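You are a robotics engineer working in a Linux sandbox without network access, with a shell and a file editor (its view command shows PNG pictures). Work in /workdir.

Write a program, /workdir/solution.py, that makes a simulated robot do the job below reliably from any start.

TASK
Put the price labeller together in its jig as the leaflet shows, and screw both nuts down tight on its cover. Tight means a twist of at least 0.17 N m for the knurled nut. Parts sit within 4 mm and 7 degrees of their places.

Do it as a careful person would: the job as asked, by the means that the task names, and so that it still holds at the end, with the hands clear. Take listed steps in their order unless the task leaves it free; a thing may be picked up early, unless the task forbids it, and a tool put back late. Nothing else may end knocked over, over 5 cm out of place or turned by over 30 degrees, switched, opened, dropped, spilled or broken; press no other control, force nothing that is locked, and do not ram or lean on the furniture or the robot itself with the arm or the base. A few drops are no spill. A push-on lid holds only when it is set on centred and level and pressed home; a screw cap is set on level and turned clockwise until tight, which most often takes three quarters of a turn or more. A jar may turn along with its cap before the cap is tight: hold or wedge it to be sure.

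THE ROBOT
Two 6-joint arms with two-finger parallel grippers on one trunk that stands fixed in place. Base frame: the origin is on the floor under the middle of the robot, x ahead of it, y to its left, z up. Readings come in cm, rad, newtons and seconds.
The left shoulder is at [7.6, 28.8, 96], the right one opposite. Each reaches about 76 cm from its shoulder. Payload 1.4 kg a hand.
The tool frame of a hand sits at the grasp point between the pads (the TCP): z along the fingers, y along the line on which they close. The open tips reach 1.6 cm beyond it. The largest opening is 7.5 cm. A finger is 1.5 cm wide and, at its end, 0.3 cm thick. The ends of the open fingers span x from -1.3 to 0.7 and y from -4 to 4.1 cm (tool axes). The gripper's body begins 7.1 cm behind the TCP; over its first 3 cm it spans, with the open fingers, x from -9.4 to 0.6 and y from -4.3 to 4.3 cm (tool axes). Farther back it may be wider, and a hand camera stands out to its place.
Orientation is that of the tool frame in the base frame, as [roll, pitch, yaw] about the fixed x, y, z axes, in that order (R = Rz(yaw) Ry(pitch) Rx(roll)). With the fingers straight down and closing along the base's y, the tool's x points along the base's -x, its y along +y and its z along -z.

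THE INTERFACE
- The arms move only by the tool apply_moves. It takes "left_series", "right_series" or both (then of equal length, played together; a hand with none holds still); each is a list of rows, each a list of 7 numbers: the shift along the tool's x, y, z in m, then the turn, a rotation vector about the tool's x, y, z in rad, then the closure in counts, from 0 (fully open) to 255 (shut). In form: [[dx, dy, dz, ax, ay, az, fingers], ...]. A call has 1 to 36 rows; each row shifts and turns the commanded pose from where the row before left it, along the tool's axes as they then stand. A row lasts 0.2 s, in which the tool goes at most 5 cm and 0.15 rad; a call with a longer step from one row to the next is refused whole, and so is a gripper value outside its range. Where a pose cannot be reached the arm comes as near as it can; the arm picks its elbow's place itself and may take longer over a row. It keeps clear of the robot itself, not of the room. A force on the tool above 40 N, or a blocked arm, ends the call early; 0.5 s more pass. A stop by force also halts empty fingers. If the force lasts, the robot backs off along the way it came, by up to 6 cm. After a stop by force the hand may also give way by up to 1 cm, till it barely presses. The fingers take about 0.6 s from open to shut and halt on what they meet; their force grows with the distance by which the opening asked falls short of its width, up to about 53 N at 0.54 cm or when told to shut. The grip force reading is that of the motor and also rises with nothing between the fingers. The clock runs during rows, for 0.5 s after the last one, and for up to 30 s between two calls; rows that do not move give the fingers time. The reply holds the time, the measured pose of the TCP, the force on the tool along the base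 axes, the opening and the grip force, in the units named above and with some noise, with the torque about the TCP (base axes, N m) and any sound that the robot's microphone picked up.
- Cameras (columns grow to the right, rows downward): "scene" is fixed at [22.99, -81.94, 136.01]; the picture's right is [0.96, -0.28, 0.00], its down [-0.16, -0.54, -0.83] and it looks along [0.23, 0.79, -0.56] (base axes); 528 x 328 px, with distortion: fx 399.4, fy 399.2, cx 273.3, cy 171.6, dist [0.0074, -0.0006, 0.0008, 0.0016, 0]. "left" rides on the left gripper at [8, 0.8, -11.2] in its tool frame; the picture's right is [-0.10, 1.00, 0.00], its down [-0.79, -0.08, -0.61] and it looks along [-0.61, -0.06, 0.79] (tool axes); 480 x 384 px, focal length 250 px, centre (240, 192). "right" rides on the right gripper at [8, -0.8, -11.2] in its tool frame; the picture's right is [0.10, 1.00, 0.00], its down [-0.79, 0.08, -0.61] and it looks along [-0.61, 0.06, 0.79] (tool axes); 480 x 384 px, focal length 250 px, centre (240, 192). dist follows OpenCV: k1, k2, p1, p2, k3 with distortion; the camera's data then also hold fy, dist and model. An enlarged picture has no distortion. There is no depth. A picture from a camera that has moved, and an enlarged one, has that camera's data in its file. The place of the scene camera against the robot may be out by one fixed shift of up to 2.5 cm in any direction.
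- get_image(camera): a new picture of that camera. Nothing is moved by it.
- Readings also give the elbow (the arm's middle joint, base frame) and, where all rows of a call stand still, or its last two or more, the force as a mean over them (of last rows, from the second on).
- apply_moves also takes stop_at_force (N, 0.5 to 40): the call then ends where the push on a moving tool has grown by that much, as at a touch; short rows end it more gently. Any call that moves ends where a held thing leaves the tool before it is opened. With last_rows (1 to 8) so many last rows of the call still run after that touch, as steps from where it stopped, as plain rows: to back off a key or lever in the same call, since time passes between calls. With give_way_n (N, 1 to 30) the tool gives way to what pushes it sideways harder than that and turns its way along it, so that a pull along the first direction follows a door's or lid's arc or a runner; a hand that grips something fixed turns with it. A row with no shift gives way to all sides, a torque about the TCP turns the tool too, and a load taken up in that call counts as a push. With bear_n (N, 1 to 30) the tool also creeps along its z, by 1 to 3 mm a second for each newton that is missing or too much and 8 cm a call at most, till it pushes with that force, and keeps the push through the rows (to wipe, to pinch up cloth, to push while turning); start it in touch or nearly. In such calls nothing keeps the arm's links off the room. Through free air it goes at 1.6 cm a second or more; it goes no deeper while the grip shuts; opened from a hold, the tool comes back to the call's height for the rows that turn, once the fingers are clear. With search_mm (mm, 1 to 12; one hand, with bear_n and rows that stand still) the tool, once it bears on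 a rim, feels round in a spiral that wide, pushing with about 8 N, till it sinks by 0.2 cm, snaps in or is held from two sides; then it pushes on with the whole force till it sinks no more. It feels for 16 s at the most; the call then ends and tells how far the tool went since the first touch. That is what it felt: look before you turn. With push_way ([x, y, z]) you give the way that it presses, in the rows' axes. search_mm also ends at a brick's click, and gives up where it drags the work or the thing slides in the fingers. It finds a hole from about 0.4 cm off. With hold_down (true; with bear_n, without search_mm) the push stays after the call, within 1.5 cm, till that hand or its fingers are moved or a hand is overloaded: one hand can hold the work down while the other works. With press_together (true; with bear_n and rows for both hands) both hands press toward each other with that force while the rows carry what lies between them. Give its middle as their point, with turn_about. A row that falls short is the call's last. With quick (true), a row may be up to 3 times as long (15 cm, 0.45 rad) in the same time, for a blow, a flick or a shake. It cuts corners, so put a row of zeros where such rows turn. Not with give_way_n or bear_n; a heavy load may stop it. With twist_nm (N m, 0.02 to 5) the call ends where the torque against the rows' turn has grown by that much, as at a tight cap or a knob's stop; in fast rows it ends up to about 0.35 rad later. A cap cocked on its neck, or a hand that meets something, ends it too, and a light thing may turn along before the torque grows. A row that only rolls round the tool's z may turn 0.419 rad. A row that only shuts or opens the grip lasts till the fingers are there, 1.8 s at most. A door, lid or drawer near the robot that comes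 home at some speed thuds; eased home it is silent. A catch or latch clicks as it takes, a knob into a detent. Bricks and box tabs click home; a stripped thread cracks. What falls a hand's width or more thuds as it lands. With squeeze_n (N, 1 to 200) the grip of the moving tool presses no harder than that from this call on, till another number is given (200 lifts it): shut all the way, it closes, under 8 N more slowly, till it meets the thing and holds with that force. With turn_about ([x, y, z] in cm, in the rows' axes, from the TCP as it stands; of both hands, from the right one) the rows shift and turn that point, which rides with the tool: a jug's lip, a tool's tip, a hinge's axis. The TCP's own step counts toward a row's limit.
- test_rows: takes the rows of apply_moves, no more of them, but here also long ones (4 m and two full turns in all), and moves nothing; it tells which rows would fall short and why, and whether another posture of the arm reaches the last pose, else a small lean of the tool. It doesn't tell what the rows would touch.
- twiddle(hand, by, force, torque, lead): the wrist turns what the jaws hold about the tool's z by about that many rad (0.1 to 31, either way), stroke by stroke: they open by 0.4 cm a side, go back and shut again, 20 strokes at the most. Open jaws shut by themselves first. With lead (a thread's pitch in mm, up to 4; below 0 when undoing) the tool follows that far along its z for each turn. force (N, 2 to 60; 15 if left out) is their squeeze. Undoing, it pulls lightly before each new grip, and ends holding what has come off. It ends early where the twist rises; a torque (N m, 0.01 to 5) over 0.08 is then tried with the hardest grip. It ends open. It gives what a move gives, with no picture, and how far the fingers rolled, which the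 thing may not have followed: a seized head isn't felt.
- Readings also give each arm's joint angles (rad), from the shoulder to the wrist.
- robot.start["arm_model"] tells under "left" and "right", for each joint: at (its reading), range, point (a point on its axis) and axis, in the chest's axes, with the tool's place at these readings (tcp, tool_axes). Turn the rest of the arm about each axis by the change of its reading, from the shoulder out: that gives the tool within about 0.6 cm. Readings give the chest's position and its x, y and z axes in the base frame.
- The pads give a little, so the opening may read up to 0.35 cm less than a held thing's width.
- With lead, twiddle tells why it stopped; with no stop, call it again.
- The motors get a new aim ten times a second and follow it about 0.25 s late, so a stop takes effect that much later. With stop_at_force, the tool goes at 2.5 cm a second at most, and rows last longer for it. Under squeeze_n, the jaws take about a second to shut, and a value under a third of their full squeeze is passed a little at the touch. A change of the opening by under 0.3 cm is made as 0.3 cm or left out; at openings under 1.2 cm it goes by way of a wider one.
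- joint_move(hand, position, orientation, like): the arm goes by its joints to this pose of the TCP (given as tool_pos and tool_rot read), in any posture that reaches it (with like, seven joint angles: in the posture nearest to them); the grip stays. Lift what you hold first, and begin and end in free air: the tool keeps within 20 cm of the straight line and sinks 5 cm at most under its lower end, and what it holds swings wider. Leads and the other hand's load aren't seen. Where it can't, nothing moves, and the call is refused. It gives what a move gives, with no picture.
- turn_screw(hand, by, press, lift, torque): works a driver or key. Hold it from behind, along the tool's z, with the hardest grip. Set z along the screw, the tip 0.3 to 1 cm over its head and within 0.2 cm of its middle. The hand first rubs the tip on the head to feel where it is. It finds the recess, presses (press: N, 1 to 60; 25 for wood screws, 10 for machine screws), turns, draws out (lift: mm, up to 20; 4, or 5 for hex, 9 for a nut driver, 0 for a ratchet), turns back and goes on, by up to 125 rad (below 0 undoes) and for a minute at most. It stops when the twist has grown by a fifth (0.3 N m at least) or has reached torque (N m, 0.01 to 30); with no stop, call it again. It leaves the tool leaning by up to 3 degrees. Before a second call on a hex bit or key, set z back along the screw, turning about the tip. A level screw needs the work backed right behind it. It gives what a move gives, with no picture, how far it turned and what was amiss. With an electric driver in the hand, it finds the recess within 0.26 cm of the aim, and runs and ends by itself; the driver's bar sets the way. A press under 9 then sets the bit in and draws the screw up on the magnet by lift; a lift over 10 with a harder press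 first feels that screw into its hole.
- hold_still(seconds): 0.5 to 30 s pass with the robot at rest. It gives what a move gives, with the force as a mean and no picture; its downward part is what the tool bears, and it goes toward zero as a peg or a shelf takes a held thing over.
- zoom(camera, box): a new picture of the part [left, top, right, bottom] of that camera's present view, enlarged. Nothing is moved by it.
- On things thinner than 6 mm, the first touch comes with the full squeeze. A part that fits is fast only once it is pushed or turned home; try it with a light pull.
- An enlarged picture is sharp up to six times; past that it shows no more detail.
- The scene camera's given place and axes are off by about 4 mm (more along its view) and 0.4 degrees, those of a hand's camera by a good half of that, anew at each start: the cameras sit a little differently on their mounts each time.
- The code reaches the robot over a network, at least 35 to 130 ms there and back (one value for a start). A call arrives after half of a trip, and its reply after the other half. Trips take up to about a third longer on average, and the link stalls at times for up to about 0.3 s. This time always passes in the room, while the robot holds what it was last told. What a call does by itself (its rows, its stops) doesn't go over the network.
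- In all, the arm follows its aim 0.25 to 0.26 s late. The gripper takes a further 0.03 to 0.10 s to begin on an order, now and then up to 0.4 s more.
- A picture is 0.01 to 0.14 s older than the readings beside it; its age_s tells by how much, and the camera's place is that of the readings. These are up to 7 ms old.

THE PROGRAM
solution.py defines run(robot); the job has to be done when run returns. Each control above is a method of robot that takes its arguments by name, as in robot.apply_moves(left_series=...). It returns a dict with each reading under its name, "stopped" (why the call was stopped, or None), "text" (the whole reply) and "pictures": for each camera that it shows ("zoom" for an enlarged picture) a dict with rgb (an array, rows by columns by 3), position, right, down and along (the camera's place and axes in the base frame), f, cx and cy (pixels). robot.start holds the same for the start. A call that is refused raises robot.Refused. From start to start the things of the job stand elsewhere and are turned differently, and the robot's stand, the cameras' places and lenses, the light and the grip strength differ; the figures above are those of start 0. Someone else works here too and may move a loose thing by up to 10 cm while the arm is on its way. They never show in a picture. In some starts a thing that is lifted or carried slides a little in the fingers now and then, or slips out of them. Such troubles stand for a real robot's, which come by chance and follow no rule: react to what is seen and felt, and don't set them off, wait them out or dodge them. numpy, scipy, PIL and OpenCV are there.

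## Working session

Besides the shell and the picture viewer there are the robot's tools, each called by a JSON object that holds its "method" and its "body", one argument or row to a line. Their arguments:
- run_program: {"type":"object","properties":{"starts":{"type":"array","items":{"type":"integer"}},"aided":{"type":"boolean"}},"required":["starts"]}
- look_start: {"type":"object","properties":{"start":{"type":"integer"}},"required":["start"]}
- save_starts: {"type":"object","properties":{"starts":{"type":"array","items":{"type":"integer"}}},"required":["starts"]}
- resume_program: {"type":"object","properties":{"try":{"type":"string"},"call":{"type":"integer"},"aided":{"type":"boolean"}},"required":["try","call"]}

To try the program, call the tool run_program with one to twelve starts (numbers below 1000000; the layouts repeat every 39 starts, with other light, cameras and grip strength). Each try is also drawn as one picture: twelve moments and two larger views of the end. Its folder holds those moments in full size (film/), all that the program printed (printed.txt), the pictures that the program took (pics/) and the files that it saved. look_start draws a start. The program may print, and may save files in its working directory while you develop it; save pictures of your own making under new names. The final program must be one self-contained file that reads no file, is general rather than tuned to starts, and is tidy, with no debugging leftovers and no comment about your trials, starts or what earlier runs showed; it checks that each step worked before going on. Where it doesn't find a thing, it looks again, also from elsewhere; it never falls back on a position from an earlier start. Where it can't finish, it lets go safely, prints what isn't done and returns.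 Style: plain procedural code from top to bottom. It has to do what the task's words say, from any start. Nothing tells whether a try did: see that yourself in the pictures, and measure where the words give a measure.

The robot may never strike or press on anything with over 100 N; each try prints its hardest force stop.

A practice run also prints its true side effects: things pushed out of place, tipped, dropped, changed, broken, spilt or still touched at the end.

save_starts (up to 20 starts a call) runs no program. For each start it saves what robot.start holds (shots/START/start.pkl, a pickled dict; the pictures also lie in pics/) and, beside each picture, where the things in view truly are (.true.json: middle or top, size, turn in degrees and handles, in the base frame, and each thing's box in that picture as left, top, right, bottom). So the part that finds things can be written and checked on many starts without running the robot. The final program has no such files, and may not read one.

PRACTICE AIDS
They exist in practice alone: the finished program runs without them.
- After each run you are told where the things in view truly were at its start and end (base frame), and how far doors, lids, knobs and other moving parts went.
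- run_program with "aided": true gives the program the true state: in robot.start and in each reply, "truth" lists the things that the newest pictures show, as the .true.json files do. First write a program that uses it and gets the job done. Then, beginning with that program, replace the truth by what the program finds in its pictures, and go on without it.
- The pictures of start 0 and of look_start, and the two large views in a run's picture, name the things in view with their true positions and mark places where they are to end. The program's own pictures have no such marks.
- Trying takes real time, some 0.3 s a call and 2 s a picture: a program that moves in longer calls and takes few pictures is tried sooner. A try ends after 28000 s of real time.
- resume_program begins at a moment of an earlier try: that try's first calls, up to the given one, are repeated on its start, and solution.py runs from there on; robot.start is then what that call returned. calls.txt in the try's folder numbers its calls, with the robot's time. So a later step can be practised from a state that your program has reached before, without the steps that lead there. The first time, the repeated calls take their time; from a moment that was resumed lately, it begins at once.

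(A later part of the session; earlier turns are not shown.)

View /tmp/a.png

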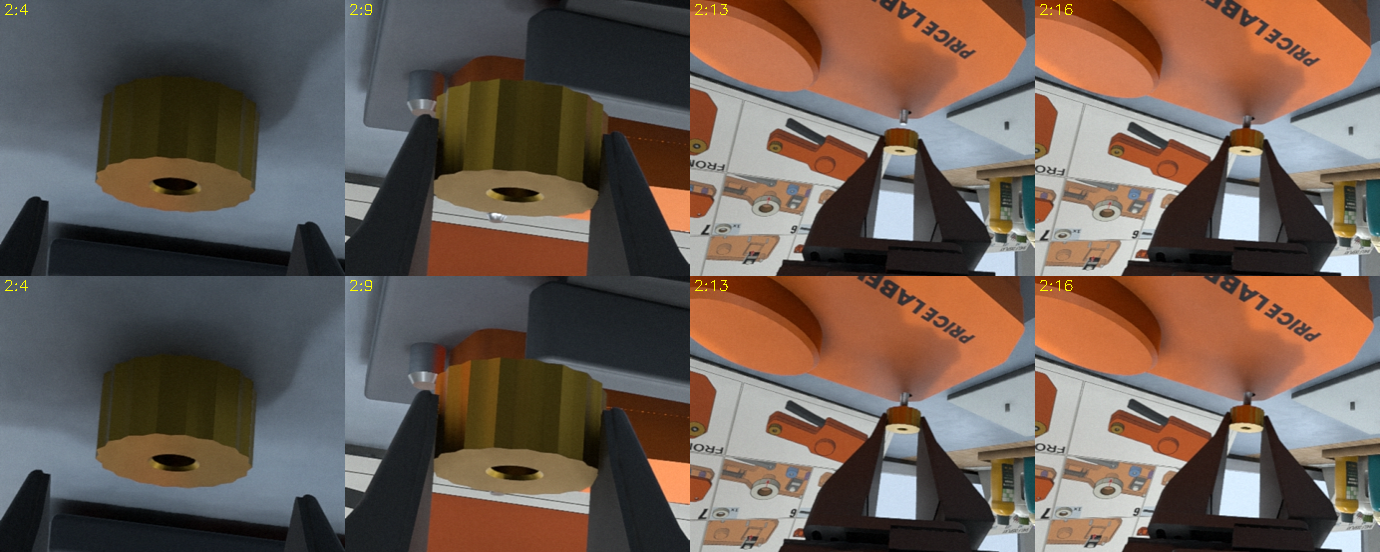

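```bash
cd /workdir; ls; wc -l src/*.py
```

```text
__pycache__
cal0.pkl
cal1.pkl
case1.pkl
case2.pkl
casefit.py
dev.py
dev_full.py
devboot.py
harness.py
kin.py
lib.py
mont.py
partfit.py
pics
pl.py
plot.py
runs
shots
solution.py
src
start0
sub.py
sv.py
t1.py
t10.py
t11.py
t12.py
t13.py
t14.py
t15.py
t16.py
t17.py
t2.py
t20.py
t21.py
t22.py
t23.py
t24.py
t25.py
t26.py
t3.py
t30.py
t4.py
t5.py
t6.py
t7.py
t8.py
t9.py
tr.py
vis.py
vv.py
x.py
   204 src/a_geometry.py
   206 src/b_shapes.py
   154 src/c_fit.py
    38 src/c_room.py
   306 src/d_arm.py
   120 src/e_jig.py
   483 src/f_find.py
   226 src/g_plan.py
   242 src/h_do.py
   102 src/i_nuts.py
    40 src/y_scene.py
     7 src/z_run.py
  2128 total
```

```bash
cd /workdir; cat src/a_geometry.py src/b_shapes.py src/c_fit.py
```

```text
"""Put the price labeller together in its jig and tighten both nuts.

Lengths are in cm, angles in rad unless a name says degrees. Poses are 4 x 4 matrices in the base frame.
"""
import functools

import cv2
import numpy as np
from scipy import ndimage
from scipy.optimize import least_squares
from scipy.spatial import ConvexHull
from scipy.spatial.transform import Rotation

HANDS = ("left", "right")
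UP = np.array([0.0, 0.0, 1.0])
TABLE = 74.0


# ---------------------------------------------------------------- geometry

def turn(vector):
    return cv2.Rodrigues(np.asarray(vector, float))[0]


def turn_vector(rotation):
    return Rotation.from_matrix(rotation).as_rotvec()


def frame(position=(0, 0, 0), rotation=None):
    pose = np.eye(4)
    pose[:3, 3] = position
    if rotation is not None:
        pose[:3, :3] = rotation
    return pose


def flat(x, y, z, yaw=0.0):
    return frame((x, y, z), turn((0, 0, yaw)))


def inverse(pose):
    return frame(-pose[:3, :3].T @ pose[:3, 3], pose[:3, :3].T)


def carry(pose, points):
    return np.asarray(points, float) @ pose[:3, :3].T + pose[:3, 3]


def shifted(pose, shift):
    return frame(pose[:3, 3] + shift, pose[:3, :3])


def nudged(pose, step, pivot):
    """The pose shifted by step[:3] and turned by step[3:] about the pivot."""
    rotation = turn(step[3:])
    return frame(pivot + step[:3] - rotation @ pivot, rotation) @ pose


def difference(pose, other):
    """Shift and turn that lead from the other pose to this one."""
    return np.r_[pose[:3, 3] - other[:3, 3], turn_vector(pose[:3, :3] @ other[:3, :3].T)]


def unit(vector):
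    return vector / np.maximum(np.linalg.norm(vector, axis=-1, keepdims=True), 1e-9)


def squared_up(matrix):
    left, _, right = np.linalg.svd(np.asarray(matrix, float))
    return left @ right


def heading(pose):
    return np.arctan2(pose[1, 0], pose[0, 0])


def lean(pose):
    return np.arccos(np.clip(pose[2, 2], -1, 1))


def wrapped(angle, period=2 * np.pi):
    return (angle + period / 2) % period - period / 2


# ---------------------------------------------------------------- shapes as edges and convex solids

def new_shape():
    return {"points": np.zeros((0, 3)), "tangents": np.zeros((0, 3)), "barrels": [], "solids": [], "paint": {},
            "rough": 0.03}


def add_line(shape, start, end, step=0.3, margin=0.1):
    start, end = np.array(start, float), np.array(end, float)
    length = np.linalg.norm(end - start)
    margin = min(margin, 0.3 * length)
    along = np.linspace(margin, length - margin, max(2, int(length / step)))
    tangent = (end - start) / length
    shape["points"] = np.vstack([shape["points"], start + along[:, None] * tangent])
    shape["tangents"] = np.vstack([shape["tangents"], np.tile(tangent, (len(along), 1))])


def add_loop(shape, corners, z, step=0.3, margin=0.1):
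    for start, end in zip(corners, np.roll(corners, -1, axis=0)):
        add_line(shape, (*start, z), (*end, z), step, margin)


def add_ring(shape, x, y, radius, z, count=24):
    angle = np.arange(count) * 2 * np.pi / count
    spokes = np.c_[np.cos(angle), np.sin(angle), 0 * angle]
    shape["points"] = np.vstack([shape["points"], (x, y, z) + radius * spokes])
    shape["tangents"] = np.vstack([shape["tangents"], np.cross(UP, spokes)])


def prism(corners, low, high):
    """Planes (outward normal, offset) of an upright convex prism."""
    corners = np.array(corners, float)
    sides = np.roll(corners, -1, axis=0) - corners
    normals = unit(np.c_[sides[:, 1], -sides[:, 0]])
    normals *= np.sign(np.sum(normals * (corners - corners.mean(0)), 1))[:, None]
    walls = np.c_[normals, np.zeros(len(corners)), -np.sum(normals * corners, 1)]
    return np.vstack([walls, (0, 0, 1, -high), (0, 0, -1, low)])


def rectangle(x0, x1, y0, y1):
    return np.array([(x0, y0), (x1, y0), (x1, y1), (x0, y1)], float)


def disc(x, y, radius, count=12):
    angle = np.arange(count) * 2 * np.pi / count
    return np.c_[x + radius * np.cos(angle), y + radius * np.sin(angle)]


def add_block(shape, corners, low, high, step=0.3):
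    add_loop(shape, corners, high, step)
    add_loop(shape, corners, low, step)
    shape["solids"].append(prism(corners, low, high))


def add_post(shape, x, y, radius, low, high, chamfer=(0.0, 0.0), count=24):
    """An upright cylinder whose top may be chamfered by (inward, downward)."""
    shoulder = high - chamfer[1]
    add_ring(shape, x, y, radius, low, count)
    add_ring(shape, x, y, radius, shoulder, count)
    shape["barrels"].append((x, y, radius, low, shoulder))
    shape["solids"].append(prism(disc(x, y, radius), low, shoulder))
    if chamfer[1]:
        add_ring(shape, x, y, radius - chamfer[0], high, count)
        shape["solids"].append(prism(disc(x, y, radius - 0.7 * chamfer[0]), shoulder - 0.1, high))


def add_paint(shape, colour, places, z):
    shape["paint"][colour] = np.vstack([shape["paint"].get(colour, np.zeros((0, 3))), [(*at, z) for at in places]])


def hull(points):
    return np.unique(ConvexHull(np.array(points, float)).equations.round(6), axis=0)


def inset(corners, distance):
    """An anticlockwise outline moved inward."""
    sides = unit(np.roll(corners, -1, axis=0) - corners)
    after = np.c_[-sides[:, 1], sides[:, 0]]
    before = np.roll(after, 1, axis=0)
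    return corners + distance * (after + before) / (1 + np.sum(after * before, 1))[:, None]


def placed(solids, pose):
    back = inverse(pose)
    return [planes @ back for planes in solids]


def joined(shape, other, pose):
    """One shape of two; the other one stands upright at this pose in the first."""
    barrels = [(*carry(pose, (x, y, 0))[:2], radius, low + pose[2, 3], high + pose[2, 3])
               for x, y, radius, low, high in other["barrels"]]
    return dict(shape, points=np.vstack([shape["points"], carry(pose, other["points"])]),
                tangents=np.vstack([shape["tangents"], other["tangents"] @ pose[:3, :3].T]),
                solids=shape["solids"] + placed(other["solids"], pose), barrels=shape["barrels"] + barrels)


def hidden(points, eye, solids, grow=-0.02):
    """Which points the solids hide from the eye."""
    rays = eye - points
    length = np.linalg.norm(rays, axis=1)
    rays = rays / length[:, None]
    covered = np.zeros(len(points), bool)
    for planes in solids:
        height = points @ planes[:, :3].T + planes[:, 3] - grow
        rate = rays @ planes[:, :3].T
        crossing = -height / np.where(np.abs(rate) < 1e-9, 1e-9, rate)
        entry = np.where(rate < -1e-9, crossing, 0).max(1)
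        leave = np.minimum(np.where(rate >= -1e-9, crossing, np.inf).min(1), length)
        covered |= leave > entry + 0.01
    return covered


def clearance(points, solids):
    """How far the points stay from the solids, at least."""
    if not len(points) or not len(solids):
        return np.inf
    planes = np.vstack(solids)
    firsts = np.cumsum([0] + [len(solid) for solid in solids[:-1]])
    return np.maximum.reduceat(planes[:, :3] @ points.T + planes[:, 3:], firsts, axis=0).min()


# ---------------------------------------------------------------- the labeller (frame: middle of the jig, on the table)

OUTLINE = np.array([(-4.795, -1.496), (-0.596, -2.133), (-0.586, -11.31), (1.629, -11.92), (3.758, -11.314),
                    (3.751, -2.106), (5.238, -0.506), (5.238, 10.717), (3.835, 12.021), (-2.985, 12.021),
                    (-4.795, 10.515)])
HALVES = [0, 1, 5, 6, 7, 8, 9, 10], [1, 2, 3, 4, 5]
FLOOR, RIM, COIL_PITCH = 1.64, 3.0, 0.293
NUT_DOWN, THREAD_START, LEAD = 4.35, 5.0, 0.1
LEVER_PIN, WHEEL_PIN, ROLLER_PIN, HUB = (-3.171, 0.299), (-2.575, 5.297), (-2.581, 9.295), (1.618, 1.701)
STUDS = ((3.62, 10.6), (1.6, -10.2))
POCKET, CRADLE = (1.41, 7.69), (1.594, -5.495)
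JIG_PEGS = ((-5.32, 1.494), (-5.323, 7.496), (-1.118, -5.498), (1.636, -12.46), (0.419, 12.541), (5.755, 1.506),
            (5.75, 7.493), (4.275, -7.488))


def jig_shape():
    shape = new_shape()
    for corners, z, step, margin in ((rectangle(-6.911, 6.915, -13.919, 13.912), 1.178, 0.7, 0.5),
                                     (rectangle(-5.556, -2.178, -10.008, -6.508), 1.587, 0.5, 0.1)):
        add_loop(shape, corners, z, step, margin)
        shape["solids"].append(prism(corners, 0, z))
    for peg in JIG_PEGS:
        add_post(shape, *peg, 0.496, 1.18, 2.309, (0.129, 0.265), 10)
    return shape


def case_shape():
    shape = jig_shape()
    shape["solids"] += [prism(inset(OUTLINE[half], 0.1), 1.2, FLOOR) for half in HALVES]
    inner = inset(OUTLINE, 0.343)
    for k in range(len(OUTLINE)):
        a, b, c, d = OUTLINE[k - 1], OUTLINE[k], inner[k - 1], inner[k]
        if k == 1:
            a, c = a + 0.58 * (b - a), c + 0.58 * (d - c)
        for start, end, z in ((a, b, RIM), (c, d, RIM), (a, b, 1.257), (c, d, FLOOR)):
            add_line(shape, (*start, z), (*end, z), 0.35, 0.4)
        shape["solids"].append(prism([a, b, d, c], 1.2, RIM))
    for pin, radius, chamfer in ((LEVER_PIN, 0.29, 0.103), (WHEEL_PIN, 0.271, 0.095), (ROLLER_PIN, 0.19, 0.062)):
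        add_post(shape, *pin, radius, FLOOR, 3.8, (chamfer, 0.178), 10)
    add_post(shape, *HUB, 1.234, FLOOR, 3.615, (0.137, 0.244))
    for stud in STUDS:
        add_post(shape, *stud, 0.567, FLOOR, 4.0, count=14)
        add_post(shape, *stud, 0.293, 4.0, 5.2, (0.085, 0.094), 10)
    outer = rectangle(-2.186, 2.186, -1.595, 1.595) + POCKET
    lip = inset(outer, 0.232)
    for k in range(4):
        shape["solids"].append(prism([outer[k - 1], outer[k], lip[k], lip[k - 1]], FLOOR, 2.28))
    for corners, z in ((outer, 2.28), (lip, 2.28), (outer, 1.67), (inset(outer, 0.37), 1.67)):
        add_loop(shape, corners, z, 0.35, 0.3)
    add_cradle(shape, CRADLE, FLOOR, 3.38)
    return shape


def add_cradle(shape, middle, low, high):
    for end in (-1, 1):
        for side in (-1, 1):
            add_block(shape, rectangle(0.68, 0.98, 1.18, 1.83) * (side, end) + middle, low, high - 0.1)
        shape["solids"].append(prism(rectangle(-0.68, 0.68, 1.18, 1.83) * (1, end) + middle, low, high - 0.78))
        add_block(shape, rectangle(-0.625, 0.625, 2.13, 2.43) * (1, end) + middle, low, high)


# ---------------------------------------------------------------- the parts (frames: as they sit in the case, z from below)

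def ring_shape(radius, height, hole, colour, rough=0.03):
    shape = dict(new_shape(), rough=rough)
    add_post(shape, 0, 0, radius, 0, height, count=48)
    for z in (0, height):
        add_ring(shape, 0, 0, hole, z, 20)
    for z in (0.4 * height, height - 0.1):
        add_paint(shape, colour, disc(0, 0, 0.4 * hole + 0.6 * radius, 8), z)
    return shape


def roll_shape():
    shape = ring_shape(2.793, 2.18, 1.486, "pale")
    add_ring(shape, 0, 0, 1.3, 2.18, 20)
    add_paint(shape, "brown", disc(0, 0, 1.36), 2.18)
    return shape


def head_shape():
    shape = new_shape()
    add_block(shape, rectangle(-1.77, 1.77, -1.175, 1.175), 0.03, 1.57, 0.2)
    shape["barrels"] += [(x, y, 0.1, 0.1, 1.47) for x, y in rectangle(-1.67, 1.67, -1.075, 1.075)]
    add_post(shape, 0.882, 0, 0.658, 1.57, 2.165)
    add_loop(shape, rectangle(-1.38, -0.451, -1.046, 1.046), 1.57, 0.2)
    add_paint(shape, "dark", [(x, y) for x in (-1.5, -0.5, 0.5, 1.5) for y in (-0.95, 0.95)], 0.3)
    add_paint(shape, "dark", [(-0.15, -0.9), (-0.15, 0.9), (1.5, -0.95), (1.5, 0.95)], 1.5)
    add_paint(shape, "pale", disc(0.882, 0, 0.3, 6), 2.165)
    return shape


def lever_shape():
    shape = new_shape()
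    add_post(shape, 0, 0, 0.898, 0, 1.96, count=30)
    for z in (0, 1.96):
        add_ring(shape, 0, 0, 0.35, z, 16)
    back = np.array([(0.496, -0.8), (0.221, -5.0), (-0.482, -11.03)])
    front = np.array([(-0.58, -0.8), (-0.879, -4.96), (-1.6, -10.75)])
    for z in (0.02, 1.94):
        add_line(shape, (*back[2], z), (*front[2], z), 0.1, 0.35)
    for k in (0, 1):
        for side in (back, front):
            for z in (0.02, 1.94):
                add_line(shape, (*side[k], z), (*side[k + 1], z), 0.3, 0.15 + 0.2 * k)
        shape["solids"].append(prism([back[k], back[k + 1], front[k + 1], front[k]], 0.02, 1.94))
        add_paint(shape, "grey", np.linspace(back[k] + front[k], back[k + 1] + front[k + 1], 7)[:-1] / 2, 1.0)
    return shape


def spring_shape():
    shape = dict(new_shape(), rod=(0.56, 1.93, 0.6), rough=0.12)
    for y in (-2, -1, 0, 1, 2):
        around = disc(0, 0.6, 0.6, 8)
        shape["points"] = np.vstack([shape["points"], np.insert(around, 1, y, axis=1)])
    shape["solids"].append(hull((shape["points"] - 0.6 * UP) * 0.85 + 0.6 * UP))
    add_paint(shape, "coil", [(x, y) for x in (-0.25, 0.25) for y in np.linspace(-1.6, 1.6, 7)], 0.6)
    add_paint(shape, "plain", [(x, y) for x in (-0.95, 0.95) for y in (-1.6, -0.5, 0.5, 1.6)] + [(0, -2.5), (0, 2.5)], 0.6)
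    return shape


def cover_shape():
    shape = new_shape()
    for z in (0.09, 1.245):
        add_loop(shape, inset(OUTLINE, -0.016), z, 0.4, 0.45)
    shape["solids"] += [prism(OUTLINE[half], 0, 1.245) for half in HALVES]
    add_post(shape, 1.62, 1.69, 2.504, 1.245, 2.5, (0.2, 0.21), 36)
    for stud in STUDS:
        add_ring(shape, *stud, 0.4, 1.245, 14)
    add_paint(shape, "orange", inset(OUTLINE, 0.8), 1.245)
    return shape


# ---------------------------------------------------------------- what else stands on the table, and the hand

def board_shape(pegs):
    shape = new_shape()
    add_block(shape, rectangle(-15, 15, -10, 10), 0, 0.78, 1.0)
    for x, y, radius in pegs:
        add_post(shape, x, y, radius, 0.8, 1.7, count=8)
    return shape


def parts_board_shape():
    shape = board_shape([(-11.3, 5.4, 0.25), (2.8, -5, 0.2), (10.2, -5, 0.25), (9.8, 4.5, 1.2)])
    add_cradle(shape, (-5.2, -0.3), 0.8, 2.4)
    return shape


def leaflet_shape():
    shape = new_shape()
    face = np.array([(0, -21, 0), (0, 21, 0), (14, 21, 26.5), (14, -21, 26.5)])
    for start, end in zip(face, np.roll(face, -1, axis=0)):
        add_line(shape, start, end, 1.2)
    shape["solids"].append(hull(np.vstack([face, face * (0, 1, 0) + (19.3, 0, 0)])))
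    return shape


def box_shape(x0, x1, y0, y1, low, high):
    shape = new_shape()
    add_block(shape, rectangle(x0, x1, y0, y1), low, high, 2.0)
    return shape


def finger_corners(side, opening):
    """Corners of a finger's cross-sections, from its tip backward."""
    return [[(x, side * (opening / 2 + y), z) for x in (far, 0.7) for y in (0, thick)]
            for z, far, thick in ((1.6, -0.45, 0.24), (-1.2, -3.7, 0.66), (-3.8, -7.6, 1.75), (-6.5, -9.6, 2.9))]


@functools.lru_cache(maxsize=None)
def hand_shape(opening):
    shape = new_shape()
    for side in (-1, 1):
        sections = np.array(finger_corners(side, opening))
        for near, far, step in zip(sections, sections[1:], (0.3, 1, 1.5)):
            shape["solids"].append(hull(np.vstack([near, far])))
            for start, end in zip(near, far):
                add_line(shape, start, end, step, 0)
        add_line(shape, sections[0, 0], sections[0, 2], 0.25, 0)
    bodies = ([(x, y, z) for x in (-9.6, 0.8) for y in (-4.4, 4.4) for z in (-6.5, -10)],
              [(x, y, z) for x, y in disc(-4.4, 0, 3.6, 8) for z in (-10, -20)],
              [(x, y, z) for x, z in ((8.7, -10.65), (10.3, -12), (9, -13.8), (7.1, -12.3)) for y in (-2.3, 2.3)])
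    shape["points"] = np.vstack([shape["points"], *bodies])
    shape["solids"] += [hull(body) for body in bodies]
    return shape


def fingertips_shape(opening):
    """The edges of the fingers that the hand's own camera sees."""
    shape = new_shape()
    for side in (-1, 1):
        tip, inner, outer = ([(0.7, side * (opening / 2 + y), z) for y, z in line] for line in (
            ((0.03, 1.56), (0.2, 1.58)), ((0, 1.35), (0, -1.2)), ((0.24, 1.35), (0.65, -1.15), (1.38, -2.95))))
        for start, end, step in ((*tip, 0.02), (*inner, 0.2), (*outer[:2], 0.12), (*outer[1:], 0.12)):
            add_line(shape, start, end, step, 0.02)
    return shape


CASE, LEAFLET = case_shape(), leaflet_shape()
BOARDS = parts_board_shape(), board_shape([(-5, 6.3, 0.25), (5, 6.3, 0.25)])
SHAPES = {"print head": head_shape(), "ink roller": ring_shape(0.748, 2.0, 0.304, "purple"),
          "feed wheel": ring_shape(1.279, 1.98, 0.401, "blue", 0.06), "lever": lever_shape(), "spring": spring_shape(),
          "label roll": roll_shape(), "cover": cover_shape(), "nut": ring_shape(1.175, 1.193, 0.389, "yellow", 0.06)}
ROUND = ("ink roller", "feed wheel", "label roll", "nut")

# ---------------------------------------------------------------- fitting a shape to pictures

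def project(view, points):
    seen = carry(inverse(view["pose"]), points)
    return seen[..., :2] / np.maximum(seen[..., 2:], 1e-3) * view["f"] + view["centre"]


def sample(image, pixels):
    pixels = (pixels - 0.5).astype(np.float32)
    return cv2.remap(image, pixels[..., 0], pixels[..., 1], cv2.INTER_LINEAR, borderMode=cv2.BORDER_REPLICATE)


def in_picture(view, pixels, border=0):
    height, width = view["rgb"].shape[:2]
    return np.all((pixels > border) & (pixels < (width - border, height - border)), axis=-1)


def rod_outline(radius, half, height, eye):
    """The contour of a rod that lies along y."""
    away, towards = np.hypot(eye[0], eye[2] - height), np.arctan2(eye[2] - height, eye[0])
    graze = np.arccos(min(1.0, radius / away))
    marks = [(towards + side * graze, y, 0) for side in (-1, 1) for y in np.linspace(0.2 - half, half - 0.2, 18)]
    for end in (-half, half):
        facing = (eye[1] - end) * end > 0
        marks += [(towards + facing * np.pi + angle, end, 1) for angle in np.linspace(-1.1, 1.1, 14)]
    angle, y, across = np.transpose(marks)
    return (np.c_[radius * np.cos(angle), y, height + radius * np.sin(angle)],
            np.c_[-across * np.sin(angle), 1 - across, across * np.cos(angle)])


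def outline(shape, eye):
    """The shape's edges and the contours of its round parts, in its own frame."""
    if "rod" in shape:
        return rod_outline(*shape["rod"], eye)
    points, tangents = [shape["points"]], [shape["tangents"]]
    for x, y, radius, low, high in shape["barrels"]:
        away = np.hypot(eye[0] - x, eye[1] - y)
        bearing = np.arctan2(eye[1] - y, eye[0] - x)
        for side in (-1, 1):
            angle = bearing + side * np.arccos(min(1.0, radius / away))
            z = np.linspace(low, high, 10)[1:-1]
            points.append(np.c_[0 * z + x + radius * np.cos(angle), 0 * z + y + radius * np.sin(angle), z])
            tangents.append(np.tile(UP, (len(z), 1)))
    return np.vstack(points), np.vstack(tangents)


def visible_edges(shape, pose, view, blockers):
    eye = view["pose"][:3, 3]
    own_eye = carry(inverse(pose), eye)
    points, tangents = outline(shape, own_eye)
    world = carry(pose, points)
    keep = np.flatnonzero(in_picture(view, project(view, world), 4) & ((world - eye) @ view["pose"][:3, 2] > 2))
    keep = keep[~hidden(points[keep], own_eye, [] if "rod" in shape else shape["solids"])]
    keep = keep[~hidden(world[keep], eye, view["blockers"] + list(blockers), grow=0.08)]
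    return keep, points[keep], tangents[keep]


def edge_strength(view, pixels, normals, reach):
    """How strong an edge is at each offset along each normal, from 0 to 1."""
    offsets = np.arange(-reach - 1, reach + 2)
    across = pixels[:, None] + offsets[None, :, None] * normals[:, None]
    along = np.c_[-normals[:, 1], normals[:, 0]][:, None]
    colours = sum(sample(view["smooth"], across + k * along) for k in (-2, -1, 0, 1, 2)) / 5
    change = np.linalg.norm(colours[:, 2:] - colours[:, :-2], axis=2)
    return change / (change + 0.12 * colours[:, 1:-1].max(2) + 6)


def edge_terms(view, pose, points, tangents, pivot):
    """Pixels and normals of edge points, and how a step of the pose moves them along these normals."""
    world = carry(pose, points)
    pixels = project(view, world)
    along = unit(project(view, world + 0.01 * tangents @ pose[:3, :3].T) - pixels)
    normals = np.c_[-along[:, 1], along[:, 0]]
    seen = carry(inverse(view["pose"]), world)
    slope = np.c_[normals, -np.sum(normals * seen[:, :2], 1) / seen[:, 2]] * view["f"] / seen[:, 2:]
    slope = slope @ view["pose"][:3, :3].T
    return pixels, normals, np.c_[slope, np.cross(world - pivot, slope)]


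def nearest_edges(strength, width):
    """Offset and strength of the likeliest edge on each profile."""
    reach = strength.shape[1] // 2
    offsets = np.arange(-reach, reach + 1)
    peaks = np.zeros_like(strength)
    inner = strength[:, 1:-1]
    peaks[:, 1:-1] = inner * (inner >= strength[:, :-2]) * (inner > strength[:, 2:]) * (inner > 0.17)
    best = np.clip(np.argmax(peaks * np.exp(-0.5 * (offsets / width) ** 2), 1), 1, 2 * reach - 1)
    rows = np.arange(len(best))
    before, at, after = (s / (1 - s) for s in (strength[rows, best + k] for k in (-1, 0, 1)))
    return offsets[best] + 0.5 * (before - after) / np.minimum(before - 2 * at + after, -1e-6), peaks[rows, best]


def coarse_step(terms, information, reach):
    """The step of the pose that lays most edge points on edges, by an annealed random search."""
    random = np.random.default_rng(0)
    mean, spread = np.zeros(6), np.linalg.inv(information)
    for blur in (0.3, 0.2, 0.14, 0.1, 0.07, 0.05):
        steps = mean + random.standard_normal((500, 6)) @ np.linalg.cholesky(spread).T
        score = np.zeros(len(steps))
        for strength, slope in terms:
            half = strength.shape[1] // 2
            soft = ndimage.maximum_filter1d(strength, 1 + 2 * int(0.5 * blur * half * min(1, 0.8 / reach)), axis=1)
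            soft = ndimage.gaussian_filter1d(soft, max(0.5, 0.4 * blur * half * min(1, 0.8 / reach)), axis=1)
            soft[:, [0, -1]] = np.median(soft)
            index = np.clip(np.rint(slope @ steps.T).astype(int) + half, 0, 2 * half)
            score += np.take_along_axis(soft, index, 1).sum(0)
        best = steps[np.argsort(-score)[:30]]
        mean, spread = best.mean(0), 1.3 * np.cov(best.T) + 0.03 * spread
    return best[0]


def fit_shape(shape, pose, views, spread, reach=0.5, pivot=None, blockers=(), axes=np.eye(3)):
    """Move the shape onto the edges in the views.

    The spread is the uncertainty of the given pose: three shifts and three turns about the pivot, along the
    given axes. Gives the pose, the share of its visible edges that the views bear out, and their number.
    """
    start = pose
    pivot = pose[:3, 3] if pivot is None else pivot
    both = np.kron(np.eye(2), axes)
    information = both @ np.diag(1 / np.square(spread)) @ both.T
    widths = [width for width in (reach, reach / 2.5) if width > 0.2] + [0.15, 0.1, 0.05, 0.03]
    for width in widths:
        if width >= 0.1:
            edges = [(view, *visible_edges(shape, pose, view, blockers)[1:]) for view in views]
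            edges = [entry for entry in edges if len(entry[1]) > 3]
            if not edges:
                return pose, 0.0, 0
        terms, slopes, offsets, strengths, scales = [], [], [], [], []
        for view, points, tangents in edges:
            pixels, normals, slope = edge_terms(view, pose, points, tangents, pivot)
            per_cm = np.median(np.linalg.norm(slope[:, :3], axis=1))
            soft = max(max(width, shape["rough"]) * per_cm, 1.2)
            strength = edge_strength(view, pixels, normals, int(soft if width > 0.2 else 2 * soft) + 2)
            offset, peak = nearest_edges(strength, soft)
            terms.append((strength, slope))
            slopes.append(slope)
            offsets.append(offset)
            strengths.append(peak)
            scales.append(np.full(len(offset), max(0.4 * soft, 0.6)))
        if width > 0.2:
            pose = nudged(pose, coarse_step(terms, information * (reach / width) ** 2, width), pivot)
            continue
        slope, offset, peak, scale = (np.concatenate(part) for part in (slopes, offsets, strengths, scales))
        moved = np.r_[carry(pose @ inverse(start), pivot) - pivot, difference(pose, start)[3:]]
        step = np.zeros(6)
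        for _ in range(5):
            weight = peak / (1 + ((offset - slope @ step) / scale) ** 2) ** 2 / (2 * scale) ** 2
            step = np.linalg.solve((slope.T * weight) @ slope + information,
                                   (slope.T * weight) @ offset - information @ moved)
        pose = nudged(pose, step, pivot)
    return pose, np.mean((np.abs(offset - slope @ step) < 2 * scale) & (peak > 0.25)), len(offset)
```

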